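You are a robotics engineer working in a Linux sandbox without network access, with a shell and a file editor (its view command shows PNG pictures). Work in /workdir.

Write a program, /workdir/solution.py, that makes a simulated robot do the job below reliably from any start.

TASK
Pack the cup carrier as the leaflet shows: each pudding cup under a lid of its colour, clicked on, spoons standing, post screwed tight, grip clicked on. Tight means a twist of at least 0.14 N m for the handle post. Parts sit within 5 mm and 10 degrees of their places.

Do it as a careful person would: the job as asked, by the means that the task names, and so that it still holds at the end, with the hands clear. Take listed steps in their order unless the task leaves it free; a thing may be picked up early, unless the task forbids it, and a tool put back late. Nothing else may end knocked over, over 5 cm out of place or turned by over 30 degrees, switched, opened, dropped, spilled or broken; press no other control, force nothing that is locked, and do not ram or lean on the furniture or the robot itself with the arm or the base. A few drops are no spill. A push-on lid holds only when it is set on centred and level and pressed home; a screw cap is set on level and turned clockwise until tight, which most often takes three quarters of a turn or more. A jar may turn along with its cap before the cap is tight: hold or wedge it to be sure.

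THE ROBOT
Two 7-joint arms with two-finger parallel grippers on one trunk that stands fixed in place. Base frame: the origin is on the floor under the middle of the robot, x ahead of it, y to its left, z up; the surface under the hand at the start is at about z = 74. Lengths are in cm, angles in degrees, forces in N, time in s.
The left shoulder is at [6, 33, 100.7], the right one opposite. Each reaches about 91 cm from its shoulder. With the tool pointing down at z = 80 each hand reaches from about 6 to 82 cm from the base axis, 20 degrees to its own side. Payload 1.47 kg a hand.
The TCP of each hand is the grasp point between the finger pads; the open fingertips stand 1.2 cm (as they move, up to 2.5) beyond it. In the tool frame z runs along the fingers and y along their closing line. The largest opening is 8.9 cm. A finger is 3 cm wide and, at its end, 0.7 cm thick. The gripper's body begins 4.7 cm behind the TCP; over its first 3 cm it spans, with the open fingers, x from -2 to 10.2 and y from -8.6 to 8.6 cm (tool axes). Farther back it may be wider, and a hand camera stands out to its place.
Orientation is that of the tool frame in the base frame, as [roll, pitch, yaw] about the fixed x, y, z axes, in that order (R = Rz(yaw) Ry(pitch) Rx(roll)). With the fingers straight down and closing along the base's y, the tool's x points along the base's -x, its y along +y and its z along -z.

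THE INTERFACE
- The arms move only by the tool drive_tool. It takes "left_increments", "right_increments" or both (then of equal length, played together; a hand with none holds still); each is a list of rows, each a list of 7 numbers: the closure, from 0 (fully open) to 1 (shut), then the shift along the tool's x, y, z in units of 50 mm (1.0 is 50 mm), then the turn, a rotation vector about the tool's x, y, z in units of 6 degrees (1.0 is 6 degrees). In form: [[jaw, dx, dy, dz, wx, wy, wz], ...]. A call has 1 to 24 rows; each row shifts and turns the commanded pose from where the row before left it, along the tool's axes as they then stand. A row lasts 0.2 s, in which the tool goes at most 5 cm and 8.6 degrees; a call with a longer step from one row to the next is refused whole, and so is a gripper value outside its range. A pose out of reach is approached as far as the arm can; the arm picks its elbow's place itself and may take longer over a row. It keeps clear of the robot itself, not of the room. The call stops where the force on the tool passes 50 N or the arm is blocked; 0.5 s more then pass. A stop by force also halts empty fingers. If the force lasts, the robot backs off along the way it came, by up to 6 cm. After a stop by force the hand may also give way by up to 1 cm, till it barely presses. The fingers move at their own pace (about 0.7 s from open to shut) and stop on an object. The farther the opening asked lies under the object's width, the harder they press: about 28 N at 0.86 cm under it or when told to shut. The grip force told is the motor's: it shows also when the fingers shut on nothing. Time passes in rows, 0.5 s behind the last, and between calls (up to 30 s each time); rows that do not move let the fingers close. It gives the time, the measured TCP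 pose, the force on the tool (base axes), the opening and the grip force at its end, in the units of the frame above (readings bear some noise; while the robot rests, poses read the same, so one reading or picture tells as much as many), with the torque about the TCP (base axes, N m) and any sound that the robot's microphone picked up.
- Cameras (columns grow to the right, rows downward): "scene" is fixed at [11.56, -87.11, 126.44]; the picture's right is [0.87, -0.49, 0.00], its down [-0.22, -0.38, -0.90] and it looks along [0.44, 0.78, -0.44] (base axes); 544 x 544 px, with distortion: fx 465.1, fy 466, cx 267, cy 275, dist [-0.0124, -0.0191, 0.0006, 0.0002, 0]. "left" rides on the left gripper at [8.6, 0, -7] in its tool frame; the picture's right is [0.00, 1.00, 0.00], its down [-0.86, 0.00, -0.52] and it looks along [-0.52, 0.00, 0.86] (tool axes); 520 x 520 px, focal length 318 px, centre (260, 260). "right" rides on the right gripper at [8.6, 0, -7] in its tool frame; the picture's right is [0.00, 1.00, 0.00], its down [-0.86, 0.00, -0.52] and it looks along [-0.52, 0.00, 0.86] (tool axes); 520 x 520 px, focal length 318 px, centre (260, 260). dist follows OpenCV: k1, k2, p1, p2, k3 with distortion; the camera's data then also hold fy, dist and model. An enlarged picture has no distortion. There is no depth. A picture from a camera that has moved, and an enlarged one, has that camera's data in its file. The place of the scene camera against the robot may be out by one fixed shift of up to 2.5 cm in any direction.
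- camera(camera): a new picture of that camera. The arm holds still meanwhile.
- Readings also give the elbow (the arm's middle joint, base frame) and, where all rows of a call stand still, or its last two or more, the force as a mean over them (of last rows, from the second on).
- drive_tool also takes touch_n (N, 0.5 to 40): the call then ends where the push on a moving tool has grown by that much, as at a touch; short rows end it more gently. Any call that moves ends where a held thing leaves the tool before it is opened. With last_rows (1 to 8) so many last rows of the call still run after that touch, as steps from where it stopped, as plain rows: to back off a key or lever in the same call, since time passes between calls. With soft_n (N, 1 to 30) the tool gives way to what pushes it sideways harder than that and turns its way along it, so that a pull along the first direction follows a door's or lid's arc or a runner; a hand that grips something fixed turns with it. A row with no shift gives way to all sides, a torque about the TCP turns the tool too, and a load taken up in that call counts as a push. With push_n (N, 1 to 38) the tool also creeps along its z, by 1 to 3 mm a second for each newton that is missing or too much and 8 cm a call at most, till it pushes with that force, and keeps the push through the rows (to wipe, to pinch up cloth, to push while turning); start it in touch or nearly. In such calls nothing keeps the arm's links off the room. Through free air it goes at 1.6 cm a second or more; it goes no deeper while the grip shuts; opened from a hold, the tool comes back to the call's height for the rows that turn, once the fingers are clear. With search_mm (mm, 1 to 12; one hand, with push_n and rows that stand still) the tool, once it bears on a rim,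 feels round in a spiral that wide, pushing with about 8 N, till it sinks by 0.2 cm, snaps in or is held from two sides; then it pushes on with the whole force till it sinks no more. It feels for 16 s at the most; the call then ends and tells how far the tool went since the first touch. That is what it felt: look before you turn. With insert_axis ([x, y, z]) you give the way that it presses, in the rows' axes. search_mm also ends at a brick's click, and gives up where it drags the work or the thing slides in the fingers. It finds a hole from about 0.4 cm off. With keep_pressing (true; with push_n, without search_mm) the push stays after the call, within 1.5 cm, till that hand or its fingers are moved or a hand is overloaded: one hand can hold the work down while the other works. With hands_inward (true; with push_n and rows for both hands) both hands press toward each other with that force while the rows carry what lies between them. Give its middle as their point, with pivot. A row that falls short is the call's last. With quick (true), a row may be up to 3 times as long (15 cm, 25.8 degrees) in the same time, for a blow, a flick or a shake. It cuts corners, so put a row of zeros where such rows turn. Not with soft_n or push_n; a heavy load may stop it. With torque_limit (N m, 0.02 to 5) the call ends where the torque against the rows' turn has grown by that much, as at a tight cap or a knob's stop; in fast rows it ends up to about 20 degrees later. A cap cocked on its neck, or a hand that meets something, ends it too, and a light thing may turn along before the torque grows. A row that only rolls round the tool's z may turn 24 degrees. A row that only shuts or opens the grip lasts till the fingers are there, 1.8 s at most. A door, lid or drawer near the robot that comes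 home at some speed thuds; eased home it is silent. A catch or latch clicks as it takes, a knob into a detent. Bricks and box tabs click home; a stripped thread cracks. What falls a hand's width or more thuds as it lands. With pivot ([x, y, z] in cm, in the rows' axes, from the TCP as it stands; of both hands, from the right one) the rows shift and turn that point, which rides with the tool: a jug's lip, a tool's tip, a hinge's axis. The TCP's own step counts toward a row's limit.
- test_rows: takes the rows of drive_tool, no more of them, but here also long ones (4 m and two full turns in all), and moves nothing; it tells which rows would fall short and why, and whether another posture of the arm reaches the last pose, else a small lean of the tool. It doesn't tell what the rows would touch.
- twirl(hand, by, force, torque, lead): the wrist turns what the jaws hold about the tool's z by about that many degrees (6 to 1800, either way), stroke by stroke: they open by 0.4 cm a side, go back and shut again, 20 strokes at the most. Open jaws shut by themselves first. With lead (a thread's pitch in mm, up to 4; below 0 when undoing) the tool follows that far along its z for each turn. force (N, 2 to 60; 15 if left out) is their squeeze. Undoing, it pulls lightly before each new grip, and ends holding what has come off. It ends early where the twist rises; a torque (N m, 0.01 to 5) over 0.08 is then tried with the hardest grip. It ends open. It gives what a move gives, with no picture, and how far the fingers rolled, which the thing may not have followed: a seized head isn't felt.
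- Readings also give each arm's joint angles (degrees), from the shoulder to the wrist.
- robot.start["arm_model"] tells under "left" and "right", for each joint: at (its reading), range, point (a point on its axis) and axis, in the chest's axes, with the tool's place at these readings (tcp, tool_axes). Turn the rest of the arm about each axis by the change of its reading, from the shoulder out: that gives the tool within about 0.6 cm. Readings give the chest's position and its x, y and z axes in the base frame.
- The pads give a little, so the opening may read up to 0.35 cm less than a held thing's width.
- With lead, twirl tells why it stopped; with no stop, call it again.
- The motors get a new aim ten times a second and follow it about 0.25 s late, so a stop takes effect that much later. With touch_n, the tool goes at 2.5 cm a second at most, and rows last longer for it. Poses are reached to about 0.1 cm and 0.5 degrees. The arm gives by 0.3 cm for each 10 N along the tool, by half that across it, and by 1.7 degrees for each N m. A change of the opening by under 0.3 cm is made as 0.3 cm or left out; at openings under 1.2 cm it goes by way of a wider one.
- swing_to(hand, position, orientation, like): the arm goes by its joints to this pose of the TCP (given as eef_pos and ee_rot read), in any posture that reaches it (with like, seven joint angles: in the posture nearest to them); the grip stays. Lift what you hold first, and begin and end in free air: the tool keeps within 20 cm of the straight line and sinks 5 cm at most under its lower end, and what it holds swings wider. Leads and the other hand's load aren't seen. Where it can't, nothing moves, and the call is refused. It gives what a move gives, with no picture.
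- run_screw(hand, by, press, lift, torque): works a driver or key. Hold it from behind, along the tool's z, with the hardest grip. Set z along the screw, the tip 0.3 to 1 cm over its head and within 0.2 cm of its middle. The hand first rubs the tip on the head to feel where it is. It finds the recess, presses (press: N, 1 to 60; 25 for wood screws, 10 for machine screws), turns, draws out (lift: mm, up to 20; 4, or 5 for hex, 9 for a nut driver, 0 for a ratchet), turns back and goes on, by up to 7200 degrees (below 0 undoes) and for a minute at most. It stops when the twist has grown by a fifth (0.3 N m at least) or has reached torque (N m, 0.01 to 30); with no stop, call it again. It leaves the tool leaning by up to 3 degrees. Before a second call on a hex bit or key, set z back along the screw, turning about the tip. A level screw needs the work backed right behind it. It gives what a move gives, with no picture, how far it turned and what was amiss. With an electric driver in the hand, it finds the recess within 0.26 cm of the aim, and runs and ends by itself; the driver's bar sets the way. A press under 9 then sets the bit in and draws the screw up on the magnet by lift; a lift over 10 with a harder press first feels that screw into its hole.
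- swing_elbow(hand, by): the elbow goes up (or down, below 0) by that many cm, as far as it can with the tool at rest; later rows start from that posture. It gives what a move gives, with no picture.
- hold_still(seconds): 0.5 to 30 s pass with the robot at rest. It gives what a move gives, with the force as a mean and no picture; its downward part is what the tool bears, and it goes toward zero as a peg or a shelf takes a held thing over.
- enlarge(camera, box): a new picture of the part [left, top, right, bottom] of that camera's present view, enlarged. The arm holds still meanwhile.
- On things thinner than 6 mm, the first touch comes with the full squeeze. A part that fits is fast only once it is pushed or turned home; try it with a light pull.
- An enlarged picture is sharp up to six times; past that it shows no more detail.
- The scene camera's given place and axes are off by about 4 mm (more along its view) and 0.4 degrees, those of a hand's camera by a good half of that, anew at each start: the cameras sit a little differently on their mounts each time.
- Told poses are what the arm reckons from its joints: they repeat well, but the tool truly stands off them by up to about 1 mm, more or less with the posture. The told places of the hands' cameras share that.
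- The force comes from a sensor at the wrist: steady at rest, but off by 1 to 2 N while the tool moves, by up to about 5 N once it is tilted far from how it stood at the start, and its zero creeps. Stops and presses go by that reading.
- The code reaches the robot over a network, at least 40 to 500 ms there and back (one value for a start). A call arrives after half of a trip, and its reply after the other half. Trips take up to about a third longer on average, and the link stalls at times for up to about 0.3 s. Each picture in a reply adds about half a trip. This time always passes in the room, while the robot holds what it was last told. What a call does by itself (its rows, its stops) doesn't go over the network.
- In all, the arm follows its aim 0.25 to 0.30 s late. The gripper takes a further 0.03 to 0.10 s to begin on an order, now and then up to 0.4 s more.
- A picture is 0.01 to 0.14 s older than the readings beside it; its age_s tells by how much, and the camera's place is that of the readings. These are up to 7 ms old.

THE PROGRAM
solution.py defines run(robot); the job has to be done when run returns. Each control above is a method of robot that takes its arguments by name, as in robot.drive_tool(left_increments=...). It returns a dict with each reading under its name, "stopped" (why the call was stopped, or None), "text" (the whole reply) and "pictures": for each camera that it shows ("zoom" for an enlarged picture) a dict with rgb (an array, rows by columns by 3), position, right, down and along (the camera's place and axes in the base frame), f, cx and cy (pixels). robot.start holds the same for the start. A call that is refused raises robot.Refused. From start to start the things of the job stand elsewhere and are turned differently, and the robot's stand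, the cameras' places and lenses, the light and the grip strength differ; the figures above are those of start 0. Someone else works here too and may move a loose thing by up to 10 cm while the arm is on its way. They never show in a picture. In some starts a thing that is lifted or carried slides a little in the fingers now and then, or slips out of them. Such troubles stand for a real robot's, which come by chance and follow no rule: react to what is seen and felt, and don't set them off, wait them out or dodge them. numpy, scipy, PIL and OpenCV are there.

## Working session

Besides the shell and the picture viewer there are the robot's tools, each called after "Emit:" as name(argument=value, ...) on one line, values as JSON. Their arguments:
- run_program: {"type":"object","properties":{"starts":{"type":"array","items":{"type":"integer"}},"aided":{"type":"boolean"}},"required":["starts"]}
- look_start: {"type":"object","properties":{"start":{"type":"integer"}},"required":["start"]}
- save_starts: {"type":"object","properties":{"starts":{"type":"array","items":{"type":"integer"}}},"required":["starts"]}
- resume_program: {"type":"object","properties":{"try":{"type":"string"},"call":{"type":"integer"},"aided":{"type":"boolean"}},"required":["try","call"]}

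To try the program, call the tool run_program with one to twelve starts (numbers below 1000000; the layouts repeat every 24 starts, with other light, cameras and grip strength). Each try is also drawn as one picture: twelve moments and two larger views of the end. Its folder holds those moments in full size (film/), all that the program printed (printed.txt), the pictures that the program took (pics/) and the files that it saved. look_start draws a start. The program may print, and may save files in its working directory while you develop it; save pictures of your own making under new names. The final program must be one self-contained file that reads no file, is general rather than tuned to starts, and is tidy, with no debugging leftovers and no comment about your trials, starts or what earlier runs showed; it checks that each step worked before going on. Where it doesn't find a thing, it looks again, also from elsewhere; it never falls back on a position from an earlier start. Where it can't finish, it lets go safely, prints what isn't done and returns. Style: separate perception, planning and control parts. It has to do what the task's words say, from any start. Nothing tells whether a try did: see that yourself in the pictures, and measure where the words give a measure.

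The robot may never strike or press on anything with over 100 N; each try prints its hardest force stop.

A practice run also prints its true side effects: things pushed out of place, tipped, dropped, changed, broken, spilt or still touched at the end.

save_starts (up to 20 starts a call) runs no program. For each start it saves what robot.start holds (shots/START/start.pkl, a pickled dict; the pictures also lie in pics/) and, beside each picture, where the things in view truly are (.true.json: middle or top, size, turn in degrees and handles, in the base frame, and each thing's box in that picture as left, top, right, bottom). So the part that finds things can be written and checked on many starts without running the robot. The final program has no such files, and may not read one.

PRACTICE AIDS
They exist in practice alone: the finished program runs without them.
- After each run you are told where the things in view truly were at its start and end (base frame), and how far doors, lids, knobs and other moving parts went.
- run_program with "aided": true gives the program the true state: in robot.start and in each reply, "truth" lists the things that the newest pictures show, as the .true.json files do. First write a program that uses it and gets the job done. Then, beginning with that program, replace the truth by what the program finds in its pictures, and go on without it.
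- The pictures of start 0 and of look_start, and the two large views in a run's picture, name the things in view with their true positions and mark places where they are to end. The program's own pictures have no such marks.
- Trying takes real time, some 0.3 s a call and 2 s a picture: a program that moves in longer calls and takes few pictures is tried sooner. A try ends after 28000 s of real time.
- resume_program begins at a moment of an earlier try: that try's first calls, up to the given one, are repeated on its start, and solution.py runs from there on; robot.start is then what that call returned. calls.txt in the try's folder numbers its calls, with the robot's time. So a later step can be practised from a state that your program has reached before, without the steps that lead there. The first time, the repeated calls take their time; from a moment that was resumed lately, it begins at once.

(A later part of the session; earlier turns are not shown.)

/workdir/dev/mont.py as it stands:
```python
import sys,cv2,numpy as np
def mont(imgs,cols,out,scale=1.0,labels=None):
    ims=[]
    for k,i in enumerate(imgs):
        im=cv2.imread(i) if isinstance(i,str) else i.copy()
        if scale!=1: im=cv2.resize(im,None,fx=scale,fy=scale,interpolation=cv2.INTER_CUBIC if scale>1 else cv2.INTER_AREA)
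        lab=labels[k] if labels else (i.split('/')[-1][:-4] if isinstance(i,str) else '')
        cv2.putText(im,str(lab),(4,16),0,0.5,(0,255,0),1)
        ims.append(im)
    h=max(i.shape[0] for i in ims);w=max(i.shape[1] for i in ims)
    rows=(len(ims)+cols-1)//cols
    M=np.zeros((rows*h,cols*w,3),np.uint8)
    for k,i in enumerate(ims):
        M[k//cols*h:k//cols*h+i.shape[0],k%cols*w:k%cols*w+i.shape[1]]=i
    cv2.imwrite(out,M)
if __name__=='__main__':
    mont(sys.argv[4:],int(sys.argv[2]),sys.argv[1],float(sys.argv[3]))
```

```bash
cd /workdir/dev/src; cat 60_space* 61_moves*
```

```text
# ======================================================================================
# Planning: free space, routes and viewpoints
# ======================================================================================


class Load(namedtuple("Load", "part pose grasp")):
    """A part in the fingers, with its pose in the tool frame."""

    @property
    def points(self):
        surface = self.part.shape.surface
        return self.pose(surface[::1 + len(surface) // 150])


@lru_cache(maxsize=None)
def padded_hand(opening):
    """Boxes of the fingers and of the rest of the hand, the larger for being less exactly known."""
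    low, high = hand_boxes(opening)
    padding = np.array([0.0] * 4 + [0.2] * 4 + [0.5] * 5)[:, None]
    low, high = low - padding, high + padding
    return [(low[:8], high[:8]), (low[8:], high[8:])], box_corners(low, high).reshape(-1, 3)


class Obstacles:
    """The scene, but for one part, as a cloud of points over the board and the table."""

    FAR = 2.0  # larger gaps are not told apart

    def __init__(self, scene, but=None):
        self.scene = scene
        corners = box_corners(scene.board_low[None], scene.board_high[None])[0][[1, 3, 7, 5]] - 0.15 * Z
        rim = np.concatenate([np.linspace(a, b, 160) for a, b in zip(corners, np.roll(corners, 1, 0))])
        self.points = np.concatenate([scene.board(rim)] + [pose(shape.surface) for shape, pose in scene.things(but)])
        self.tree = cKDTree(self.points)

    def headroom(self, points):
        """How high the lowest of some points is over the board or the table."""
        scene = self.scene
        local = scene.board.inverse()(points)
        over_board = ((local > scene.board_low - 0.2) & (local < scene.board_high + 0.2))[:, :2].all(1)
        return (local[:, 2] + np.where(over_board, 0.0, BOARD_THICKNESS)).min()

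    def gap(self, points):
        return min(self.FAR, self.tree.query(points, distance_upper_bound=self.FAR)[0].min())

    def room(self, tool, opening, load=None):
        """The gap between the hand, with its load, and the nearest thing."""
        groups, corners = padded_hand(round(opening, 1))
        if self.headroom(tool(corners)) < 0.12:
            return -1.0
        room = self.gap(tool(load.points)) if load else self.FAR
        local = (self.points - tool.p) @ tool.R
        local = local[local[:, 2] < groups[0][1][:, 2].max() + self.FAR]
        for low, high in groups:
            near = local[((local > low.min(0) - self.FAR) & (local < high.max(0) + self.FAR)).all(1)]
            if len(near):
                room = min(room, box_distance(near, low, high).min())
        return room

    def hides(self, eye, point, spare):
        """Whether something stands on a line of sight, leaving aside its last stretch."""
        line = np.linspace(point + spare * unit(eye - point), eye, 30)
        return self.gap(line) < 0.8


def plan_route(arm, obstacles, start, roll, goal, opening, load):
    """Legs of poses that lead the hand to a goal, up and over whatever is in the way; None if there are none."""
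    ends = [(end.p, min(obstacles.room(end, opening, load) - 0.25, 1.2)) for end in (start, goal)]
    outline_points = np.concatenate([padded_hand(round(opening, 1))[1]] + ([load.points] if load else []))

    def raised(tool, level):
        return tool.moved(max(0.0, level - tool(outline_points)[:, 2].min()) * Z)

    def is_clear(legs):
        for tool in itertools.chain(*legs):
            wanted = min([1.2] + [room + 0.15 * max(0.0, np.linalg.norm(tool.p - p) - 3) for p, room in ends])
            if obstacles.room(tool, opening, load) < wanted:
                return False
        return True

    if start.apart(goal)[0] < 9 and start.apart(goal)[1] < 20 and is_clear([arm.sweep(start, goal, roll=roll)]):
        return [arm.sweep(start, goal, roll=roll)]
    for height, bulge in sorted(itertools.product(range(8, 36, 3), (0, 8, 16)), key=sum):
        a, b = (raised(end, obstacles.scene.board_level + height) for end in (start, goal))
        across = arm.sweep(a, b, roll=roll)
        across = [tool.moved(-bulge * math.sin(math.pi * (i + 1) / len(across)) * X) for i, tool in enumerate(across)]
        legs = [[arm.pulled_in(tool) for tool in leg] for leg in (arm.sweep(start, a), across, arm.sweep(b, goal))]
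        if is_clear(legs):
            return legs
    return None


def plan_viewpoint(hands, obstacles, point, direction, distance, spare=3.5):
    """A hand and a tool pose from which its camera sees a point, from about that direction; or None."""
    options = []
    for (rank, hand), heading, lean, farther in itertools.product(
            enumerate(hands), ANY_TURN, (-75, -60, -45, -31, -15, 0, 12), (0, 4, 8)):
        tool = hand.camera.aimed(point, heading, lean, distance + farther)
        eye = tool(hand.camera.mount.p)
        options.append((angle_between(eye - point, direction) / 10 + 1.2 * rank + 0.2 * farther
                        + max(0, -lean - 31) / 30, hand, tool, eye))
    best = (math.inf, None)
    for cost, hand, tool, eye in sorted(options, key=lambda option: option[0]):
        if cost >= best[0]:
            break
        cost += hand.arm.strain(tool)
        if cost < best[0] and obstacles.room(tool, MAX_OPENING) > 1.5:
            cost += 4 * obstacles.hides(eye, point, spare)
            best = min(best, (cost, (hand, tool)), key=lambda pair: pair[0])
    return best[1]


def plan_sighting(hand, obstacles, tool, mark):
    """A pose near a tool pose from which the camera shows a mark beside the load; or None."""
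    load = hand.load
    shows = hand.camera.field(load.grasp.width, load.part.shape, load.pose)
    heading = heading_and_lean(tool)[0]
    options = []
    for rise, aside, side in itertools.product((0, 2, 4, 7, 10), (0, 2.5, 5, 7.5), range(0, 360, 45)):
        if aside or not side:
            pose = tool.moved(rise * Z + aside * toward(heading + side))
            options.append((0.04 * (rise + aside) - shows(pose.inverse()(mark)).mean(), pose))
    for _, pose in sorted(options, key=lambda option: option[0]):
        if hand.arm.strain(pose) < math.inf and obstacles.room(pose, load.grasp.width, load) > 0.7:
            return pose
    return None
# ======================================================================================
# Planning: grasps and moves
# ======================================================================================

Goal = namedtuple("Goal", "pose seat entry cost")  # a pose for a part; without a seat, a stop on its way
Move = namedtuple("Move", "part hand grasp goal")


class Grasp(namedtuple("Grasp", "hold width opening cost")):
    """A way to take a part; hold is the tool's pose in the part's frame."""

    def standoff(self, shape):
        """How far back along the fingers their tips are clear of the part."""
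        local = self.hold.inverse()(shape.surface)
        return fingertip(self.opening) - local[np.abs(local[:, 0]) < 2.5, 2].min() + 1.3


def backed(tool, distance):
    return tool.moved(-distance * tool.axis)


def lean_cost(axis):
    lean = angle_between(axis, -Z)
    return min(lean / 25, (lean / 25) ** 2) + lean / 100


def grasps_of(kind, pose):
    """Every grasp of a part that comes more or less from above."""
    grasps = []
    for pinch in kind.pinches:
        spin = 0.0
        if pinch.sides is ANY_TURN:
            spin = bearing(pose.R.T @ Z) if pose.tilt > 3 else -pose.yaw
        for side, tilt in itertools.product(pinch.sides, range(-132, 133, 6)):
            R = turn((side + spin) * Z) @ turn(tilt * Y) @ POINTING_DOWN
            _, closing, fingers = (pose.R @ R).T
            if fingers[2] > -0.35 or abs(closing[2]) > 0.55:
                continue
            for (depth, offset, cost), (play, tightness) in itertools.product(pinch.bites, ((1.7, 0.0), (0.9, 1.0))):
                hold = Pose(pinch.height * Z - R @ (offset, 0.0, fingertip(pinch.width) - depth), R)
                opening = min(MAX_OPENING, max(pinch.width, 1.5) + play)
                grasps.append(Grasp(hold, pinch.width, opening, cost + tightness))
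    return grasps


def comes_to_rest(scene, kind, pose):
    """The pose that a part takes when it is let go of in this one."""
    if kind is LIDS and 1 <= pose.tilt < 60:
        return upright(flat(pose.p) + scene.board_level * Z)
    return pose


class MovePlanner:
    """Finds how to get one part to a seat: at once, or by way of stops where it is taken anew."""

    GAIN = 0.25  # a move has to be that much easier to be worth searching on for

    def __init__(self, scene, hands, part, shunned):
        self.scene, self.hands, self.part, self.shunned = scene, hands, part, shunned
        self.obstacles = Obstacles(scene, part)
        self.costs, self.outlooks = {}, {}

    def station_cost(self, hand, grasp, pose, lift):
        """What it costs to close or open the fingers on the part in this pose, and to lift or lower it there."""
        tool = pose @ grasp.hold
        key = (hand, grasp.opening, lift, *np.round(tool.p, 1), *np.round(tool.R[:, ::2].ravel(), 2))
        if key not in self.costs:
            self.costs[key] = self.assess(hand, grasp, tool, lift)
        return self.costs[key]

    def assess(self, hand, grasp, tool, lift):
        arm, obstacles, shape = hand.arm, self.obstacles, self.part.shape
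        if arm.strain(tool) == math.inf or obstacles.room(tool, grasp.width) < 0.15:
            return math.inf
        standoff = grasp.standoff(shape)
        clear, lifted = backed(tool, standoff), tool.moved(lift * Z)
        cost = max(arm.strain(pose) for pose in (tool, clear, lifted))
        if cost == math.inf:
            return cost
        room = box_distance(grasp.hold.inverse()(shape.surface), *hand_boxes(grasp.opening)).min() + 0.5
        if room < 0.7:
            return math.inf
        for pose, opening in ((tool, grasp.opening), (backed(tool, standoff / 2), grasp.opening),
                              (clear, grasp.opening), (tool.moved(lift / 2 * Z), grasp.width), (lifted, grasp.width)):
            room = min(room, obstacles.room(pose, opening))
            if room < 0.2:
                return math.inf
        failures = sum(other is hand and np.less(tool.apart(pose), (3, 25)).all() for other, pose in self.shunned)
        return cost + 2 * max(0.0, 0.9 - room) + 2.5 * failures

    def best_goal(self, hand, grasp, goals, limit, leads_on=lambda goal: True):
        """The goal that costs least with this grasp, if less than the limit, and that cost."""
        best = None
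        fingers = grasp.hold.axis
        for estimate, i in sorted((goal.cost + lean_cost(goal.pose.R @ fingers), i) for i, goal in enumerate(goals)):
            if estimate >= limit - self.GAIN * bool(best):
                break
            goal = goals[i]
            if goal.seat and self.part.kind is POSTS and angle_between(fingers, -Z) > 3:
                continue
            cost = estimate + self.station_cost(hand, grasp, goal.pose, goal.entry + 1.5)
            if cost < limit and leads_on(goal):
                best, limit = goal, cost
        return best, limit

    def best_move(self, pose, goals, limit, leads_on=lambda goal: True):
        """The easiest move from a pose to one of the goals, or None."""
        if not goals:
            return None
        best, lift = None, self.part.kind.entry + 1.5
        ups = np.unique(np.round([goal.pose.R[2] for goal in goals], 3), axis=0)
        options = [(grasp.cost + lean_cost(pose.R @ grasp.hold.axis), grasp)
                   for grasp in grasps_of(self.part.kind, pose)]
        options = [(cost + lean_cost(X * math.sqrt(1 - min(1.0, down ** 2)) + Z * down), cost, grasp)
                   for cost, grasp in options for down in [(ups @ grasp.hold.axis).min()] if down < 0.05]
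        for least, cost, grasp in sorted(options, key=lambda option: option[0]):
            if least >= limit:
                break
            for rank, hand in enumerate(self.hands):
                picking = cost + 0.2 * rank + self.station_cost(hand, grasp, pose, lift)
                if picking + least - cost < limit:
                    goal, placing = self.best_goal(hand, grasp, goals, limit - picking, leads_on)
                    if goal:
                        best, limit = Move(self.part, hand, grasp, goal), picking + placing - self.GAIN
        return best

    def seat_goals(self):
        """The poses in which the part would fill a seat that is free."""
        scene, part = self.scene, self.part
        return [Goal(scene.seat_pose(seat) @ upright((0, 0, 0), yaw), seat, part.kind.entry, 0.0)
                for seat in scene.seats if seat.takes(part) and not scene.is_blocked(scene.seat_pose(seat), part)
                for yaw in part.kind.turns]

    def free_spots(self, radius, count=10):
        """Places on the board with room around them, and what each costs."""
        scene = self.scene
        xs, ys = (np.arange(scene.board_low[i] + radius, scene.board_high[i] - radius, 1.5) for i in (0, 1))
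        spots = scene.board(np.array([(x, y, 0.0) for x in xs for y in ys]))
        tall = self.obstacles.points[self.obstacles.points[:, 2] > scene.board_level + 0.3]
        room = cKDTree(tall[:, :2]).query(spots[:, :2])[0] - radius
        costs = 0.25 * np.maximum(0, 5 - room) + np.abs(spots[:, 1]) / 80
        chosen = []
        for i in np.argsort(costs):
            if room[i] > 1.0 and len(chosen) < count and all(np.linalg.norm(spots[i] - p) > 6 for p, _ in chosen):
                chosen.append((spots[i], costs[i]))
        return chosen

    def standing_stops(self):
        scene, part = self.scene, self.part
        if part.kind is not SPOONS:
            return [Goal(upright(spot, yaw), None, 0.0, cost)
                    for spot, cost in self.free_spots(2.8) for yaw in range(0, 360, 30)]
        holders = scene.rack + [scene.seat_pose(seat) for seat in scene.seats if seat.takes(part)]
        return [Goal(upright(holder.p, yaw), None, part.kind.entry, 0.0)
                for holder in holders if not scene.is_blocked(holder, part) for yaw in range(0, 360, 30)]

    def lying_stops(self, rests):
        shape, stops = self.part.shape, []
        for (spot, cost), rest, yaw in itertools.product(self.free_spots(shape.radius), rests, range(0, 360, 30)):
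            pose = Pose((0, 0, 0), turn(yaw * Z) @ rest)
            stops.append(Goal(pose.moved(spot - flat(pose(shape.middle)) - shape.lowest(pose) * Z), None, 0.0, cost))
        return stops

    def plan(self, pose, stops, limit):
        """The first move of a way to a seat with so many stops, or None."""
        if stops == 0:
            return self.best_move(pose, self.seat_goals(), limit)
        goals = self.standing_stops()
        if pose.tilt > 10 and (stops > 1 or self.part.kind is LIDS):
            goals += self.lying_stops([pose.R] if pose.tilt < 120 else self.part.kind.rests[:1])
        budget = iter(range(12))

        def leads_on(goal):
            key = (stops, *np.round(goal.pose.p), *np.round(goal.pose.axis, 1), round(goal.pose.yaw))
            if key not in self.outlooks and next(budget, None) is not None:
                rest = comes_to_rest(self.scene, self.part.kind, goal.pose)
                self.outlooks[key] = self.plan(rest, stops - 1, limit) is not None
            return self.outlooks.get(key, False)

        return self.best_move(pose, goals, limit, leads_on)


def plan_move(scene, hands, parts, shunned):
    """The next move that brings one of these parts to its seat or nearer to it, or None."""
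    planners = [MovePlanner(scene, hands, part, shunned) for part in sorted(parts, key=lambda part: not part.standing)]
    for stops, limit in ((0, 2.5), (0, 4.5), (1, 5.0), (0, 7.0), (1, 9.0), (2, 9.0), (0, 14.0), (1, 14.0), (2, 14.0)):
        for planner in planners:
            move = planner.plan(planner.part.pose, stops, limit)
            if move:
                return move
    return None


def plan_put_down(scene, hand, shunned):
    """A goal at which a hand can be rid of its load, or None."""
    part, held, grasp = hand.load
    planner = MovePlanner(scene, [hand], part, shunned)
    goals = planner.standing_stops() + [goal._replace(cost=goal.cost + 4)
                                        for goal in planner.lying_stops(part.kind.rests[:1])]
    goals = [goal._replace(pose=goal.pose.moved(rise * Z), cost=goal.cost + 3 * rise)
             for goal in goals for rise in (0.0, 0.4, 1.0)]
    return planner.best_goal(hand, grasp._replace(hold=held.inverse()), goals, 50.0)[0]


def plan_press(hands, obstacles, point):
    """A hand and a tool pose in which its shut fingers stand on a point, or None."""
    options = []
    for (rank, hand), heading, lean in itertools.product(enumerate(hands), ANY_TURN, (0, -8, -16)):
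        tool = tool_pose(point, heading, lean * Y)
        tool = backed(tool, fingertip(0.0))
        strain = max(hand.arm.strain(tool.moved(rise * Z)) for rise in (0, 2))
        if strain < math.inf:
            room = obstacles.room(tool.moved(0.8 * Z), 0.0)
            options.append((strain + 0.7 * rank - lean / 6 + (9 if room < 0.5 else 0), hand, tool))
    return min(options, key=lambda option: option[0])[1:] if options else None
```

```bash
cd /workdir/dev/src; cat 70_hand* 80_task*
```

```text
# ======================================================================================
# Control: one hand
# ======================================================================================


class Trouble(Exception):
    """A step did not go as planned."""


def thinned(start, poses, step):
    """As few of these poses as rows of this length allow."""
    kept = []
    for pose, after in zip(poses, poses[1:] + [None]):
        if after is None or np.greater((kept or [start])[-1].apart(after), (step, 8.2)).any():
            kept.append(pose)
    return kept


class Hand:
    """An arm with its gripper and camera."""

    def __init__(self, robot, side):
        self.robot, self.side = robot, side
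        self.arm = Arm(side, robot.start)
        self.read(robot.start)
        self.camera = Camera(robot.start["pictures"][side], self.pose)
        self.asked_opening, self.load = MAX_OPENING, None

    def read(self, reply):
        angles = reply[self.side + "_ee_rot"]
        self.pose = Pose(reply[self.side + "_eef_pos"], Rotation.from_euler("xyz", angles, degrees=True).as_matrix())
        self.opening = reply[self.side + "_grip_width"]
        self.force = np.array(reply[self.side + "_contact_force"])
        self.roll = self.arm.roll_sign * reply[self.side + "_joint angles"][6]
        self.stopped, self.text = reply.get("stopped"), reply.get("text", "")

    def look(self):
        picture = self.robot.camera(camera=self.side)["pictures"][self.side]
        return View(picture, self.camera, self.pose, round(self.opening, 1))

    def drive(self, poses, openings=None, **options):
        """Runs one row for each pose, up to a stop."""
        rows, openings = [], openings or [self.asked_opening] * len(poses)
        for before, pose, opening in zip([self.pose] + poses, poses, openings):
            change = before.inverse() @ pose
            rows.append([1 - opening / MAX_OPENING, *(change.p / 5).tolist(), *(turn_of(change.R) / 6).tolist()])
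        self.asked_opening = openings[-1]
        calls = math.ceil(len(rows) / 24)
        for part in np.array_split(np.array(rows), calls):
            self.read(self.robot.drive_tool(**{self.side + "_increments": part.tolist()}, **options))
            if self.load and ("left the tool" in self.text or self.opening < self.load.grasp.width - 0.6):
                part, self.load = self.load.part, None
                raise Trouble(f"the {part} slipped from the fingers")
            if "out of reach" in self.text and self.pose.apart(poses[-1])[0] > 0.5:
                raise Trouble(f"the {self.side} arm fell short")
            if self.stopped:
                if not options:
                    raise Trouble(f"the {self.side} arm was stopped")
                return

    def follow(self, legs, opening):
        """Goes along the legs of a route; the fingers take their new opening once the first is behind."""
        poses, openings = [], []
        for i, leg in enumerate(legs):
            leg = thinned((poses or [self.pose])[-1], leg, 4.5 if i == 1 else 3.0)
            leg += leg[-1:] * (i < len(legs) - 1)
            poses += leg
            openings += [self.asked_opening if i == 0 and len(legs) > 1 else opening] * len(leg)
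        self.drive(poses, openings)

    def move_to(self, goal, tolerance=0.3):
        """Goes straight to a pose, and again if the arm stays behind."""
        for _ in range(3):
            self.drive(thinned(self.pose, self.arm.sweep(self.pose, goal, roll=self.roll), 2.0))
            miss = goal.p - self.pose.p
            if max(np.linalg.norm(flat(miss)), abs(miss[2]) / 3) < tolerance and self.pose.apart(goal)[1] < 0.7:
                return

    def feel_to(self, goal, force=3.0, step=0.3):
        """Goes slowly to a pose or a touch; gives how far from the pose it ended."""
        way = unit(goal.p - self.pose.p)
        count = math.ceil(self.pose.apart(goal)[0] / step)
        self.drive([goal.moved(-way * step * k) if k < count - 1 else self.pose.moved(way * 0.1)
                    for k in range(count - 1, -1, -1)] + [goal] * (count == 1), touch_n=force)
        return (goal.p - self.pose.p) @ way

    def set_opening(self, opening):
        self.drive([self.pose], [opening])

    def release(self):
        load, self.load = self.load, None
        load.part.pose = self.pose @ load.pose
        self.set_opening(load.grasp.opening)

    def push_down(self, force):
        """Pushes the load down by as far as the arm gives under this force; tells whether something clicked."""
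        way = -Z - 0.24 * toward(self.arm.azimuth(self.pose))
        depths = np.arange(0.2, 0.064 * force + 0.5, 0.2)
        self.drive([self.pose.moved(way * depth) for depth in depths], touch_n=force)
        clicked = "snap" in self.text
        if self.force[2] > 4:
            self.drive([self.pose.moved(-way * 0.055 * self.force[2])])
        return clicked or "snap" in self.text

    def press(self, force):
        """Presses on what the fingers touch; tells whether something clicked."""
        self.drive([self.pose] * 8, push_n=force, soft_n=4)
        return "snap" in self.text

    def twirl(self, angle, torque):
        """Screws in what the fingers hold and ends open; tells whether the twist reached the torque."""
        self.load = None
        self.read(self.robot.twirl(hand=self.side, by=angle, force=25, torque=torque, lead=1.0))
        self.asked_opening = min(MAX_OPENING, self.opening)
        return "rose to the torque" in self.text
# ======================================================================================
# Control: the job
# ======================================================================================

TABLE_GUESS = 74.0
TIGHTENING_TORQUE = 0.2  # N m; the job asks for 0.14
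MOST_TROUBLES, MOST_MOVES = 25, 90


class GiveUp(Exception):
    """The job cannot be finished."""


class Packer:
    def __init__(self, robot):
        self.hands = [Hand(robot, "left"), Hand(robot, "right")]  # the one at work comes first
        self.left, self.right = self.hands
        self.scene = Scene(upright((60.0, -8.0, TABLE_GUESS + BOARD_THICKNESS)))
        self.shunned = []  # hands and tool poses that have failed

    # ---------------------------------------------------------------- moving about

    def travel(self, hand, goal, opening=None):
        """Takes a hand to a pose, after the other one has made way."""
        if hand is not self.hands[0]:
            self.park(self.hands[0])
            self.hands.reverse()
        load, opening = hand.load, hand.asked_opening if opening is None else opening
        legs = plan_route(hand.arm, Obstacles(self.scene, load and load.part), hand.pose, hand.roll, goal,
                          load.grasp.width if load else opening, load)
        if legs is None:
            self.shunned.append((hand, goal))
            raise Trouble(f"there is no free way for the {hand.side} hand")
        hand.follow(legs, opening)

    def park(self, hand):
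        self.travel(hand, tool_pose((38.0, 45.0 * hand.arm.sign, self.scene.table_level + 30), 0.0))

    def look_down(self, hand, spot):
        """A view straight down on a spot, from well above everything."""
        tool = hand.camera.aimed(flat(spot) + self.scene.board_level * Z - 4 * X, 0.0, -31.0, 42.0)
        self.travel(hand, hand.arm.pulled_in(tool.moved(4 * X)), MAX_OPENING)
        return hand.look()

    def look_at(self, point, side, elevation, distance=20.0, hands=None):
        """A view of a point from about that side."""
        direction = toward(side) + math.tan(math.radians(elevation)) * Z
        found = plan_viewpoint(hands or self.hands, Obstacles(self.scene), point, direction, distance)
        if not found:
            return self.look_down(self.left if point[1] > 0 else self.right, point)
        self.travel(*found, MAX_OPENING)
        return found[0].look()

    # ---------------------------------------------------------------- getting to know the table

    def search_carrier(self, hand, spots):
        for spot in spots:
            view = self.look_down(hand, np.array(spot))
            if hand.load:
                view.hide(hand.load.part.shape, hand.pose @ hand.load.pose)
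            pose = find_carrier([view], self.scene.board_level, self.scene.things(hand.load and hand.load.part)[1:])
            if pose:
                return pose
        raise GiveUp("the carrier is nowhere to be seen")

    def feel_carrier_height(self, hand):
        """Sets the height of carrier and board by touching the rim of a ring."""
        rim = self.scene.carrier((RINGS[4][0] - 2.5, 0.0, RING_TOP))
        tool = backed(tool_pose(rim, self.scene.carrier.yaw), fingertip(0.0))
        self.travel(hand, tool.moved(4 * Z), 0.0)
        touched = hand.feel_to(tool.moved(-1.6 * Z), 2.5, 0.25) > 0.15
        rise = hand.pose.p[2] - tool.p[2]
        hand.move_to(tool.moved(5 * Z))
        if touched:
            self.scene.carrier = self.scene.board = self.scene.carrier.moved(rise * Z)
        return touched

    def overview(self, hand, rows=(3.0, -13.0), columns=(6.0, 22.0, 39.0)):
        """Views from above of this hand's side of the board."""
        spots = [self.scene.board((x, hand.arm.sign * y, 0.0))
                 for i, x in enumerate(rows) for y in columns[::-1 if i % 2 else 1]]
        return [self.look_down(hand, spot) for spot in spots]

    def get_bearings(self):
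        """Finds the carrier, learns the cameras on it, and takes in the board, the leaflet and the parts."""
        scene = self.scene
        spots = [(x, y, 0.0) for x in (60, 48, 70) for y in (-8, -26, 10)]
        for first in range(3):
            scene.carrier = scene.board = self.search_carrier(self.right, spots[first:] + spots[:first])
            if self.feel_carrier_height(self.right):
                break
        else:
            raise GiveUp("the carrier could not be felt where it was seen")
        views, slanted = [], []
        for hand in (self.right, self.left):
            ahead = bearing(scene.carrier.p - hand.arm.shoulder)
            slanted += [self.look_at(scene.carrier.p, ahead + twist, 62, 29, [hand]) for twist in (-115, 0, 115)]
            views += self.overview(hand)
        scene.carrier = scene.board = calibrate(slanted + views, scene.carrier)
        find_board(scene, views)
        self.read_leaflet(views)
        self.survey(views)
        scene.rack = [upright(spoon.pose.p) for spoon in scene.loose(SPOONS) if spoon.standing]
        scene.holders = scene.rack + [upright(post.pose.p) for post in scene.loose(POSTS) if post.standing]

    def read_leaflet(self, views):
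        scene = self.scene
        for y in (-15.0, 0.0, -28.0, 12.0):
            scene.leaflet = find_leaflet(scene, views)
            pattern = scene.leaflet and read_pattern(scene, views)
            if pattern and all(pattern.count(colour) == 2 for colour in FLAVOURS):
                scene.seats = seats_for(pattern)
                return
            views = views + [self.look_down(self.right, scene.board((8.0, y, 0.0)))]
        raise GiveUp("the leaflet could not be read")

    def survey(self, views=None):
        """Brings the scene up to date; takes closer looks at doubtful parts and wider ones for missing parts."""
        scene = self.scene
        if views is None:
            views = sum((self.overview(hand) for hand in list(self.hands)), [])
            self.locate_carrier(self.hands[0], views)
        known = list(scene.parts)
        update_parts(scene, views)
        if not scene.is_complete():
            views += sum((self.overview(hand, (14.0, -20.0), (0.0, 30.0, 52.0)) for hand in list(self.hands)), [])
            update_parts(scene, views)
        for part in [part for part in scene.parts if part not in known and is_doubtful(scene, part)]:
            hand = self.left if part.middle[1] > 0 else self.right
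            ahead = bearing(part.middle - hand.arm.shoulder)
            close = [self.look_at(part.middle, ahead + twist, 60) for twist in (-100, 100)]
            if part in scene.parts:
                scene.forget(part)
            find_parts(scene, close + views, near=part.middle)

    def locate_carrier(self, hand, views):
        scene = self.scene
        pose = track_carrier(scene, views, hand.load and hand.load.part)
        if pose is None:
            spots = [scene.carrier.p + shift for shift in (0, -8 * X, 10 * Y, -10 * Y, 6 * X)]
            pose = self.search_carrier(hand, spots)
            pose = pose.moved((scene.board_level - pose.p[2]) * Z)
        moved = pose.apart(scene.carrier)[0] > 1.0
        scene.move_carrier(pose)
        return not moved

    def face_label(self, cup):
        """Looks at a standing cup from where its label seems to be, until the label is in front of the camera."""
        for _ in range(4):
            view = self.look_at(cup.middle, cup.pose.yaw + 180, 42)
            if not track(self.scene, cup, [view]):
                raise Trouble(f"the {cup} is not where it was")
            read_label(self.scene, cup, [view])
            if abs(wrap(bearing(cup.middle - view.pose.p) - cup.pose.yaw)) < 30:
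                break
        cup.label_read = True

    # ---------------------------------------------------------------- moving a part

    def pick(self, move):
        """Takes hold of a part and lifts it; tells whether it was where the move was planned for."""
        part, hand, grasp, _ = move
        planned, standoff = part.pose, grasp.standoff(part.shape)
        self.travel(hand, backed(planned @ grasp.hold, standoff), grasp.opening)
        if not track(self.scene, part, [hand.look()]):
            raise Trouble(f"the {part} is not where it was")
        if np.greater(part.pose.apart(planned), (0.7, 8.0)).any():
            return False
        tool = (part.pose if not part.standing else upright(part.pose.p, part.pose.yaw)) @ grasp.hold
        tool = tool.moved(part.pose(grasp.hold.p) - tool.p)
        hand.move_to(backed(tool, standoff - 0.6), 0.1)
        short = hand.feel_to(tool, 4.0, 0.5)
        if short < 0.4:
            if hand.stopped:
                hand.drive([backed(hand.pose, 0.15)])
            hand.set_opening(0.0)
        if short >= 0.4 or abs(hand.opening - grasp.width) > 0.45:
            self.shunned.append((hand, tool))
            hand.set_opening(grasp.opening)
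            hand.move_to(backed(tool, standoff))
            raise Trouble(f"the fingers did not get round the {part}")
        held = grasp.hold.inverse().moved(hand.pose.inverse()(tool.p) * (1, 0, 1))
        hand.load = Load(part, held, grasp)
        hand.move_to(hand.pose.moved((part.kind.entry + 1.5) * Z), 0.5)
        return True

    def sight(self, hand, goal):
        """Sees the load and its seat in one picture; gives the pose for the part as it is now known."""
        scene, part = self.scene, hand.load.part
        for _ in range(3):
            pose = goal.pose if not goal.seat else self.goal_in_seat(goal)
            above = (pose @ hand.load.pose.inverse()).moved((goal.entry + 1.5) * Z)
            mark = pose(lathe((min(part.shape.radius, 2.6), goal.entry), (0.8, goal.entry), sides=12))
            self.travel(hand, plan_sighting(hand, Obstacles(scene, part), above, mark) or above)
            view = hand.look()
            hand.load = hand.load._replace(pose=locate_load(hand.load, view))
            view.hide(part.shape, hand.pose @ hand.load.pose)
            if not goal.seat:
                return pose
            if self.locate_carrier(hand, [view]):
                base = goal.seat.base and goal.seat.base.part
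                if base and not track(scene, base, [view], part):
                    raise Trouble(f"the {base} is not in its seat")
                return self.goal_in_seat(goal)
        raise Trouble("the carrier does not stay in its place")

    def goal_in_seat(self, goal):
        seat = self.scene.seat_pose(goal.seat)
        yaw = min(goal.seat.kind.turns, key=lambda yaw: abs(wrap(seat.yaw + yaw - goal.pose.yaw)))
        return seat @ upright((0, 0, 0), yaw)

    def lower(self, hand, goal):
        """Brings the load to its goal and lowers it until it bears."""
        part = hand.load.part
        leeway = {"post": 0.9, "grip": 0.5}.get(part.kind.name, 0.45) if goal.seat or goal.entry else 1.2
        for nudge in (0.0 * X, 0.0 * X, 0.2 * X, -0.2 * X, 0.2 * Y, -0.2 * Y):
            tool = (self.sight(hand, goal) @ hand.load.pose.inverse()).moved(nudge)
            self.travel(hand, tool.moved((goal.entry + 1.5) * Z))
            hand.move_to(tool.moved((goal.entry + 0.5) * Z), 0.05)
            hand.feel_to(tool.moved(-0.7 * Z))
            if hand.pose.p[2] - tool.p[2] < leeway:
                return
            hand.move_to(tool.moved((goal.entry + 1.5) * Z))
        self.shunned.append((hand, tool))
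        raise Trouble(f"the {part} does not go down into its place")

    def let_go(self, hand, goal):
        """Opens the fingers and draws them clear of the part."""
        part, _, grasp = hand.load
        hand.release()
        part.pose = comes_to_rest(self.scene, part.kind, upright(part.pose.p, part.pose.yaw).moved(
            (goal.pose.p[2] - part.pose.p[2]) * Z) if goal.pose.tilt < 1 else part.pose)
        part.standing = part.pose.tilt < 1
        return backed(hand.pose, grasp.standoff(part.shape))

    def put_aside(self, hand):
        """Sets the load down wherever there is room."""
        goal = plan_put_down(self.scene, hand, self.shunned)
        if goal is None:
            raise GiveUp(f"there is no room to put the {hand.load.part} down")
        self.lower(hand, goal)
        hand.move_to(self.let_go(hand, goal))

    def carry_out(self, move):
        part, hand, _, goal = move
        if not self.pick(move):
            return
        self.lower(hand, goal)
        seat = goal.seat
        clicked = bool(seat and seat.base) and hand.push_down(22.0)
        clear = self.let_go(hand, goal)
        if seat:
            self.scene.fill(seat, part)
            seat.tries += 1
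        tight = not seat or part.kind is not POSTS or self.tighten(hand, move.grasp)
        hand.move_to(clear)
        if not track(self.scene, part, [hand.look()]):
            raise Trouble(f"the {part} did not stay where it was put")
        if seat and not (tight and self.finish(part, clicked)):
            self.scene.unseat(part)

    # ---------------------------------------------------------------- making a part fast

    def tighten(self, hand, grasp):
        """Screws the post in until a second turn, too, meets the torque."""
        tight = any(hand.twirl(720, TIGHTENING_TORQUE) for _ in range(4)) and hand.twirl(60, TIGHTENING_TORQUE)
        hand.set_opening(grasp.opening)
        return tight

    def press_home(self, part):
        """Presses on a lid or the grip with shut fingers; tells whether it is home."""
        top = part.pose(part.shape.height * Z)
        found = plan_press(self.hands, Obstacles(self.scene), top)
        if not found:
            return False
        hand, tool = found
        self.travel(hand, tool.moved(2 * Z), 0.0)
        hand.feel_to(tool.moved(-0.8 * Z))
        clicked = hand.press(38.0)
        home = hand.pose.p[2] - tool.p[2] < 0.2
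        hand.move_to(tool.moved(3 * Z))
        return clicked or home

    def finish(self, part, clicked):
        """Does and checks what a part needs once it is in its seat; tells whether it sits as it should."""
        seat = part.seat
        if seat.base and not clicked and not self.press_home(part):
            return False
        if part.kind is CUPS:
            part.label_votes[:] *= 0.1
            self.face_label(part)
        wanted = self.scene.seat_pose(seat)
        turned = min(abs(wrap(part.pose.yaw - wanted.yaw - yaw)) for yaw in part.kind.turns)
        if part.kind.turns is not ANY_TURN and turned > 6 + 1.5 * seat.tries and seat.tries < 4:
            return False
        return np.linalg.norm(flat(part.pose.p - wanted.p)) < 0.5

    # ---------------------------------------------------------------- the whole

    def undone(self):
        return [seat for seat in self.scene.seats if not seat.part]

    def next_move(self):
        """The next move for the first step of the leaflet that is not done."""
        kind = self.undone()[0].kind
        for cup in self.scene.loose(CUPS):
            if cup.standing and not cup.label_read:
                self.face_label(cup)
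        parts = [part for part in self.scene.loose(kind) if any(seat.takes(part) for seat in self.undone())]
        move = plan_move(self.scene, self.hands, parts, self.shunned)
        if move is None:
            raise Trouble(f"no way is seen to bring the next {kind.name} to its seat")
        return move

    def recover(self):
        hand = self.hands[0]
        if hand.load:
            self.put_aside(hand)
        self.survey()

    def pack(self):
        self.get_bearings()
        troubles, upset = 0, False
        for _ in range(MOST_MOVES):
            try:
                if upset:
                    self.recover()
                upset = False
                if not self.undone():
                    self.check_carrier()
                    if not self.undone():
                        return
                self.carry_out(self.next_move())
            except Trouble as trouble:
                print(f"Looking again: {trouble}.")
                troubles, upset = troubles + 1, True
                if troubles > MOST_TROUBLES:
                    break
        raise GiveUp("too much went wrong")

    def check_carrier(self):
        """A last look at the packed carrier from two sides; what is not in its seat counts as undone."""
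        hand, middle = self.hands[0], self.scene.carrier.p + 5 * Z
        ahead = bearing(middle - hand.arm.shoulder)
        views = [self.look_at(middle, ahead + twist, 65, 32) for twist in (-90, 90)]
        self.locate_carrier(self.hands[0], views)
        drop_missing(self.scene, views)

    def withdraw(self):
        """Lets go of any load where it is safe and takes the hand away from the work."""
        hand = self.hands[0]
        for step in (self.put_aside,) * bool(hand.load) + (self.park,):
            try:
                step(hand)
            except (Trouble, GiveUp) as trouble:
                print(f"While withdrawing: {trouble}.")


def run(robot):
    packer = Packer(robot)
    try:
        packer.pack()
    except (GiveUp, Trouble, robot.Refused) as reason:
        left = "; ".join(map(str, packer.undone())) if packer.scene.seats else "all of it"
        print(f"Stopped: {reason}. Not done: {left}.")
    else:
        print("The carrier is packed.")
    packer.withdraw()
```

```bash
cd /workdir/dev; cat debug.py lib.py a3.py; grep -n "def find_post" -A22 src_v1/50_scene.py; ls ../runs
```

```text
# ---- development harness (not part of the final file)
import pickle as _pk, sys as _sys, time as _time, traceback as _tb, re as _re
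np.set_printoptions(suppress=True,precision=2,linewidth=200)
class _Rec:
    def __init__(s,robot):
        s._r=robot; s.start=robot.start; s.Refused=robot.Refused; s.n=0; s.truth=None; s.clock=0
        s._f=None if getattr(robot,'replay',0) else open('calls.pkl','wb')
        if s._f: _pk.dump({**robot.start,'pictures':{c:{a:b for a,b in p.items() if a!='rgb'} for c,p in robot.start['pictures'].items()}},s._f)
    def __getattr__(s,name):
        def call(**k):
            r=getattr(s._r,name)(**k); s.n+=1
            if r.get('truth') and 'pictures' in r and r['pictures']: s.truth=r['truth']
            s.clock=r.get('clock',s.clock)
            if s._f:
                q={a:b for a,b in r.items() if a in('pictures','stopped','clock') or a.startswith(('left_','right_')) or a=='truth' and name=='camera'}; q['text']='\n'.join(l for l in r['text'].split('\n') if not l.startswith(('left_','right_','chest','clock','truth','  ','{','[')))[:600]
                if q.get('pictures'): q['pictures']={c:{a:b for a,b in p.items() if a!='rgb'} for c,p in q['pictures'].items()}
                _pk.dump((name,{a:(np.float16(b) if 'incr' in a else b) for a,b in k.items()},q),s._f); s._f.flush()
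            if name!='camera':
                t=[l for l in r['text'].split('\n') if l.startswith(('heard','stopped','fingers','row')) or 'reach' in l or 'short' in l]
                t=[l for l in t if 'as much as was asked' not in l]
                if t: _log('    !',' | '.join(t)[:230])
            return r
        return call
_G={}
def _log(*a):
    if 'f' in _G: print('%4d'%_G['r'].n,*a,file=_G['f'],flush=True)
def _true(part,pose):
    T=_G['r'].truth
    if not T: return ''
    m=pose(part.shape.middle); c=[t for t in T if t['name'].split()[-1]==part.kind.name]
    if not c: return ''
    t=min(c,key=lambda t:np.linalg.norm(m-t['centre']))
    if np.linalg.norm(m-t['centre'])>4: return ' [no truth]'
    return ' [err %s tilt %d yawerr %d]'%((m-t['centre']).round(2),t['tilt'],wrap(pose.yaw-t['yaw']-90))
def _P(part): return '%s%s t%.0f y%.0f s%.2f%s'%(part,part.middle.round(1),part.pose.tilt,part.pose.yaw,part.score,'' if part.standing else ' LYING')
def _wrap(owner,name,after):
    f=owner[name] if isinstance(owner,dict) else getattr(owner,name)
    def g(*a,**k):
        t=_time.process_time(); pre=[getattr(x,'pose',None) for x in a]; r=f(*a,**k); after(r,_time.process_time()-t,pre,*a,**k); return r
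    owner.__setitem__(name,g) if isinstance(owner,dict) else setattr(owner,name,g)
def _mv(m,t,pre,*a):
    if not m: return _log('PLAN none %.0fs'%t)
    a,b=m.part.pose@m.grasp.hold,m.goal.pose@m.grasp.hold; h=lambda T:'h%.0f l%.0f'%(heading_and_lean(T)[0],heading_and_lean(T)[1][1])
    _log('PLAN',_P(m.part),m.hand.side,'w%.1f/%.1f c%.1f'%m.grasp[1:],h(a),'->',m.goal.seat or 'stop %s t%.0f'%(m.goal.pose.p.round(0),m.goal.pose.tilt),h(b),'%.0fs clock %d'%(t,_G['r'].clock))
_g=globals()
_wrap(_g,'plan_move',_mv)
_wrap(_g,'track',lambda r,t,pre,sc,p,*a:_log('  track',_P(p),'moved',(p.pose.p-pre[1].p).round(2),'' if r else 'FAILED',_true(p,p.pose)))
def _ll(r,t,pre,load,view):
    e=Evidence(Model(load.part.shape,load.part.colour),[view]); c=load.part.shape.middle
    _log('  load shift',(r(c)-load.pose(c)).round(2),'rot',turn_of(r.R@load.pose.R.T).round(1),'s%.2f n%d'%e.match(view.tool@r,1.5),_true(load.part,view.tool@r))
_wrap(_g,'locate_load',_ll)
_wrap(_g,'track_carrier',lambda r,t,pre,sc,v,h=None:_log('  carrier',*((r.p.round(2),'y%.1f'%r.yaw,'s%.2f n%d'%Evidence(CARRIER_MODEL,v,sc.things(h)[1:]).match(r,1.5)) if r else ('LOST',))))
_wrap(_g,'calibrate',lambda r,t,pre,v,c:_log('calibrated',r.p,'y%.1f'%r.yaw,*[(c.correction.p.round(2),turn_of(c.correction.R).round(2)) for c in dict.fromkeys(x.camera for x in v)]))
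_wrap(_g,'read_label',lambda r,t,pre,sc,c,v:len(v)==1 and _log('  label y%.0f'%c.pose.yaw,_true(c,c.pose)))
_wrap(Hand,'feel_to',lambda r,t,pre,h,g,*a:_log('  feel short %.2f lateral'%r,(h.pose.p-g.p)[:2].round(2),'F',h.force))
def _sv(r,t,pre,s,*a):
    sc=s.scene; _log('SURVEY',[sum(p.kind is K for p in sc.parts) for K in STEPS],'seated',sum(bool(p.seat) for p in sc.parts),'%.0fs'%t,'; '.join(_P(p) for p in sc.parts if not p.seat and (not p.standing or p.kind is GRIPS)))
_wrap(Packer,'survey',_sv)
_wrap(Packer,'press_home',lambda r,t,pre,s,p:_log('  press_home',r))
_wrap(Packer,'finish',lambda r,t,pre,s,p,c:_log('  finish',r,'off',(p.pose.p-s.scene.seat_pose(p.seat).p).round(2)))
_wrap(Scene,'forget',lambda r,t,pre,s,p:_log('  forget',_P(p)))
def _pp(p): return None if p is None else tuple(p.p.tolist()+turn_of(p.R).tolist())
def _state():
    P=_G['packer']; sc=P.scene
    return dict(carrier=_pp(sc.carrier),board=_pp(sc.board),low=sc.board_low.copy(),high=sc.board_high.copy(),leaflet=_pp(sc.leaflet),holders=[_pp(h) for h in sc.holders],rack=len(sc.rack),
        pattern=[s.colour for s in sc.seats[:6]],cams={h.side:_pp(h.camera.correction) for h in P.hands},first=P.hands[0].side,
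        parts=[(p.kind.name,p.colour,_pp(p.pose),p.standing,sc.seats.index(p.seat) if p.seat else None,p.label_read) for p in sc.parts])
def _enc(x):
    if isinstance(x,View): return ('view',x.n)
    if isinstance(x,Load): return ('load',_enc(x.part),_pp(x.pose),(_pp(x.grasp.hold),)+tuple(x.grasp[1:]))
    if isinstance(x,Part): return ('part',_G['packer'].scene.parts.index(x))
    if isinstance(x,Scene): return ('scene',)
    if isinstance(x,Hand): return ('hand',x.side)
    if isinstance(x,Pose): return ('pose',_pp(x))
    if isinstance(x,(list,tuple)): return ('list',[_enc(y) for y in x])
    return ('raw',x)
def _snap(name):
    f=_g[name]
    def g(*a,**k):
        if _G['r']._f:
            try:
                with open('snaps.pkl','ab') as o: _pk.dump((name,_G['r'].n,_state(),[_enc(x) for x in a]),o)
            except Exception as e: _log('snap failed',name,repr(e))
        return f(*a,**k)
    _g[name]=g
for _n in ('track','locate_load','track_carrier','read_label','update_parts','plan_move','calibrate','find_parts','drop_missing','find_board','plan_put_down'): _snap(_n)
_look=Hand.look
def _l(s): v=_look(s); v.n=_G['r'].n; return v
Hand.look=_l
_init=Packer.__init__
def _i(s,robot): _G['packer']=s; _init(s,robot)
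Packer.__init__=_i
_run=run
def run(robot,log='log.txt'):
    _G['r']=_Rec(robot); _G['f']=open(log,'w'); out=_sys.stdout; t=_time.time()
    class Tee:
        def write(s,x):
            if x.strip(): _log('PRINT',x.strip())
            if x.startswith(('Stopped','The carrier','While')): out.write(x[:200]+'\n')
        def flush(s): pass
    _sys.stdout=Tee()
    try: _run(_G['r'])
    except Exception:
        _log('CRASH',_tb.format_exc()); out.write('crash '+_tb.format_exc()[-200:])
        if getattr(robot,'replay',0): raise
    finally:
        _sys.stdout=out; _G['r']._f and _G['r']._f.close(); _log('END clock',_G['r'].clock,'real %.0f cpu %.0f'%(_time.time()-t,_time.process_time()))
import glob,sys,pickle,time,os
sys.path.insert(0,'/workdir/dev')
from mont import mont
for _f in sorted(glob.glob('/workdir/dev/src/*.py')): exec(compile(open(_f).read(),_f,'exec'))
np.set_printoptions(suppress=True,precision=2,linewidth=170)
from tools import loadpic
def draw(view,items,scale=2,crop=None,free=False):
    im=cv2.resize(view.raw[:,:,::-1],None,fx=scale,fy=scale,interpolation=cv2.INTER_CUBIC)
    if free:
        cs,_=cv2.findContours(cv2.resize(view.free.astype('u1'),None,fx=scale,fy=scale,interpolation=0),1,1); cv2.drawContours(im,cs,-1,(255,128,0),1)
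    for m,p in items:
        if (p.p-view.pose.p)@view.pose.axis<3: continue
        for u,v in view.project(p(m.edges(p,view)[0])):
            if abs(u)+abs(v)<3000: cv2.circle(im,(int(((u+.5)*scale-.5)*16),int(((v+.5)*scale-.5)*16)),11,(0,255,0) if m.tint!='teal' else (0,0,255),-1,16,4)
    if crop is not None:
        P,r=crop; u,v=(view.project(P)*scale).astype(int); r=int(r*scale); im=cv2.copyMakeBorder(im,r,r,r,r,0); u=np.clip(u,0,int(520*scale));v=np.clip(v,0,int(520*scale)); im=im[v:v+2*r,u:u+2*r]
    return im
class FakeRobot:
    class Refused(Exception): pass
    def __init__(s,k): s.start=pickle.load(open('/workdir/shots/%d/start.pkl'%k,'rb'))
def _load(f):
    out=[]
    if os.path.exists(f):
        with open(f,'rb') as o:
            while True:
                try: out.append(pickle.load(o))
                except Exception: break
    return out
class Run:
    def __init__(s,name):
        s.dir=sorted(glob.glob('/workdir/runs/'+name))[-1]; s.name=s.dir.split('/')[-1]; s.calls=_load(s.dir+'/calls.pkl'); s.start=s.calls[0]; s.snaps=_load(s.dir+'/snaps.pkl')
        for c,p in s.start['pictures'].items(): p['rgb']=cv2.imread('%s/pics/000_%s.png'%(s.dir,c))[:,:,::-1].copy()
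        s.packer=Packer(s); s.hands={h.side:h for h in s.packer.hands}
    def view(s,n):
        name,k,r=s.calls[n]; side=k['camera']; h=s.hands[side]
        h.read(next((c[2] for c in s.calls[n:0:-1] if c[0]!='camera' and side+'_eef_pos' in c[2]),s.start))
        pic=dict(r['pictures'][side]); pic['rgb']=cv2.imread(picfile(s.dir,n))[:,:,::-1].copy()
        v=View(pic,h.camera,h.pose,round(h.opening,1)); v.n=n; return v
    def shots(s,a=1,b=9999): return [n for n,c in enumerate(s.calls) if n and c[0]=='camera' and a<=n<=b]
    def truth(s,n,part,pose=None):
        T=[t for t in s.calls[n][2].get('truth') or [] if t['name'].split()[-1]==part.kind.name]; m=(pose or part.pose)(part.shape.middle)
        t=min(T,key=lambda t:np.linalg.norm(m-t['centre'])) if T else None
        return t if t and np.linalg.norm(m-t['centre'])<3 else None
    def restore(s,snap):
        name,n,st,args=snap; P=lambda x:x and Pose(x[:3],turn(x[3:])); sc=Scene(P(st['carrier'])); sc.board=P(st['board']); sc.board_low,sc.board_high=st['low'].copy(),st['high'].copy(); sc.leaflet=P(st['leaflet'])
        sc.holders=[P(h) for h in st['holders']]; sc.rack=sc.holders[:st['rack']]; sc.seats=seats_for(st['pattern']) if st['pattern'] else []
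        for side,c in st['cams'].items(): s.hands[side].camera.correction=P(c)
        for k,c,p,standing,seat,lr in st['parts']:
            part=Part(next(K for K in STEPS if K.name==k),c,P(p),standing); part.label_read=lr; sc.parts.append(part)
            if seat is not None: sc.fill(sc.seats[seat],part)
        def dec(x):
            t=x[0]
            return s.view(x[1]) if t=='view' else Load(dec(x[1]),P(x[2]),Grasp(P(x[3][0]),*x[3][1:])) if t=='load' else sc.parts[x[1]] if t=='part' else sc if t=='scene' else s.hands[x[1]] if t=='hand' else P(x[1]) if t=='pose' else [dec(y) for y in x[1]] if t=='list' else x[1]
        s.scene=s.packer.scene=sc; return [dec(a) for a in args]
    def find(s,name,n=None): return [x for x in s.snaps if x[0]==name and (n is None or x[1]==n)]

def fileview(d,n,hands,opening=8.89):
    f=picfile('/workdir/runs/'+d,n); h=hands['left' if 'left' in f else 'right']; v=View(loadpic(f),h.camera,None,opening); v.tool=v.told@h.camera.mount.inverse(); v.n=n; return v

def picfile(d,n):
    """the picture of call n"""
    cams=[int(l.split()[0]) for l in open(d+'/calls.txt') if l.split()[-1] in('camera','enlarge')]
    return sorted(glob.glob(d+'/pics/*.png'),key=lambda f:int(f.split('/')[-1].split('_')[0]))[3+cams.index(n)]
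def edit(f,*pairs):
    f='/workdir/dev/'+f; s=open(f).read()
    for a,b in zip(pairs[::2],pairs[1::2]):
        if isinstance(a,tuple):
            i=s.index(a[0]); j=s.index(a[1],i) if a[1] else len(s); s=s[:i]+b+s[j:]
        else:
            assert a in s,a; s=s.replace(a,b,1)
    open(f,'w').write(s)
def old(k):
    d=pickle.load(open('/workdir/runs/008_start%d/data.pkl'%k,'rb')); c=pickle.load(open('/workdir/dev/calib.pkl','rb'))[k]; H={h.side:h for h in Packer(FakeRobot(k)).hands}
    H['left'].camera.set_error(c[2]); H['right'].camera.set_error(c[3]); V=[View(s['pic'],H[s['side']].camera,Pose(s['p'],s['R']),round(s['w'],1)) for s in d['shots']]
    sc=Scene(Pose(c[0],c[1])); return sc,[V[i] for i in (0,1,2,6,7,8)]
from lib import *
ims=[]
for k in map(int,sys.argv[1:]):
    sc,S=old(k); find_board(sc,S); sc.leaflet=find_leaflet(sc,S); sc.seats=seats_for(read_pattern(sc,S)); find_parts(sc,S); t=time.time()
    sp=sharp_spots(sc,S,5); o=[]
    for K in (POSTS,GRIPS):
        p=find_colourless(sc,K,S)
        if p:
            sc.parts.append(p); o.append('%s %s t%.0f s%.2f rank%d'%(p,(p.middle-sc.carrier.p).round(1),p.pose.tilt,p.score,np.argmin([np.linalg.norm((s-p.middle)[:2]) for s in sp])))
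            if K is GRIPS: v=min(S,key=lambda v:np.linalg.norm(v.project(p.middle)-(260,220))); ims.append(draw(v,[(p.model,p.pose)],2,(p.middle,50)))
    print(k,[sum(p.kind is K for p in sc.parts) for K in STEPS],*o,'%.0fs'%(time.time()-t),flush=True)
mont(ims,6,'m%s.png'%sys.argv[1])
247:def find_post(scene, views):
248-    """The post, standing or else lying, or None."""
249-    model = Model(POST, None)
250-    evidence = Evidence(model, views, scene.things())
251-    corners = scene.board(np.array([scene.board_low, scene.board_high]))
252-    lying = [turn(yaw * Z) @ POSTS.rests[0] for yaw in range(0, 360, 12)]
253-    for turns, lift, step, spread in (([np.eye(3)], 0.0, 0.3, (0.5, 0.5, 0, 0, 0, 0)),
254-                                      (lying, 0.9, 0.5, (0.7, 0.7, 0.7, 4, 4, 6))):
255-        guesses = scan(model, views, turns, corners[0], corners[1], scene.board_level + lift, step, 6, 90)
256-        poses = [evidence.fit(guess, spread, (4, 3, 2, 2)) for guess in guesses]
257-        shares = [share * min(1.0, count / 120) for share, count in (evidence.match(pose, 1.0) for pose in poses)]
258-        if max(shares) > 0.45:
259-            return Part(POSTS, None, poses[np.argmax(shares)], standing=not lift)
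260-    return None
261-
262-
263-def read_label(scene, cup, views):
264-    """Gathers where round a cup's wall its white label is; turns the cup's frame so that it is the front."""
265-    count, others = len(cup.label_votes), scene.things(but=cup)
266-    wall = cup.pose(lathe((2.24, 2.55), (2.28, 2.95), (2.32, 3.35), sides=count)).reshape(3, count, 3)
267-    outward = lathe((1.0, -0.1), sides=count) @ cup.pose.R.T
268-    for view in views:
269-        sight = view.pose.p - wall
003_start0
004_start0
005_start0
006_start0
007_start1
007_start13
008_start0
008_start1
008_start10
008_start12
008_start13
008_start2
008_start3
008_start4
008_start5
008_start6
008_start7
008_start8
009_start0
010_start0
011_start0
012_start0
013_start0
014_start0
```

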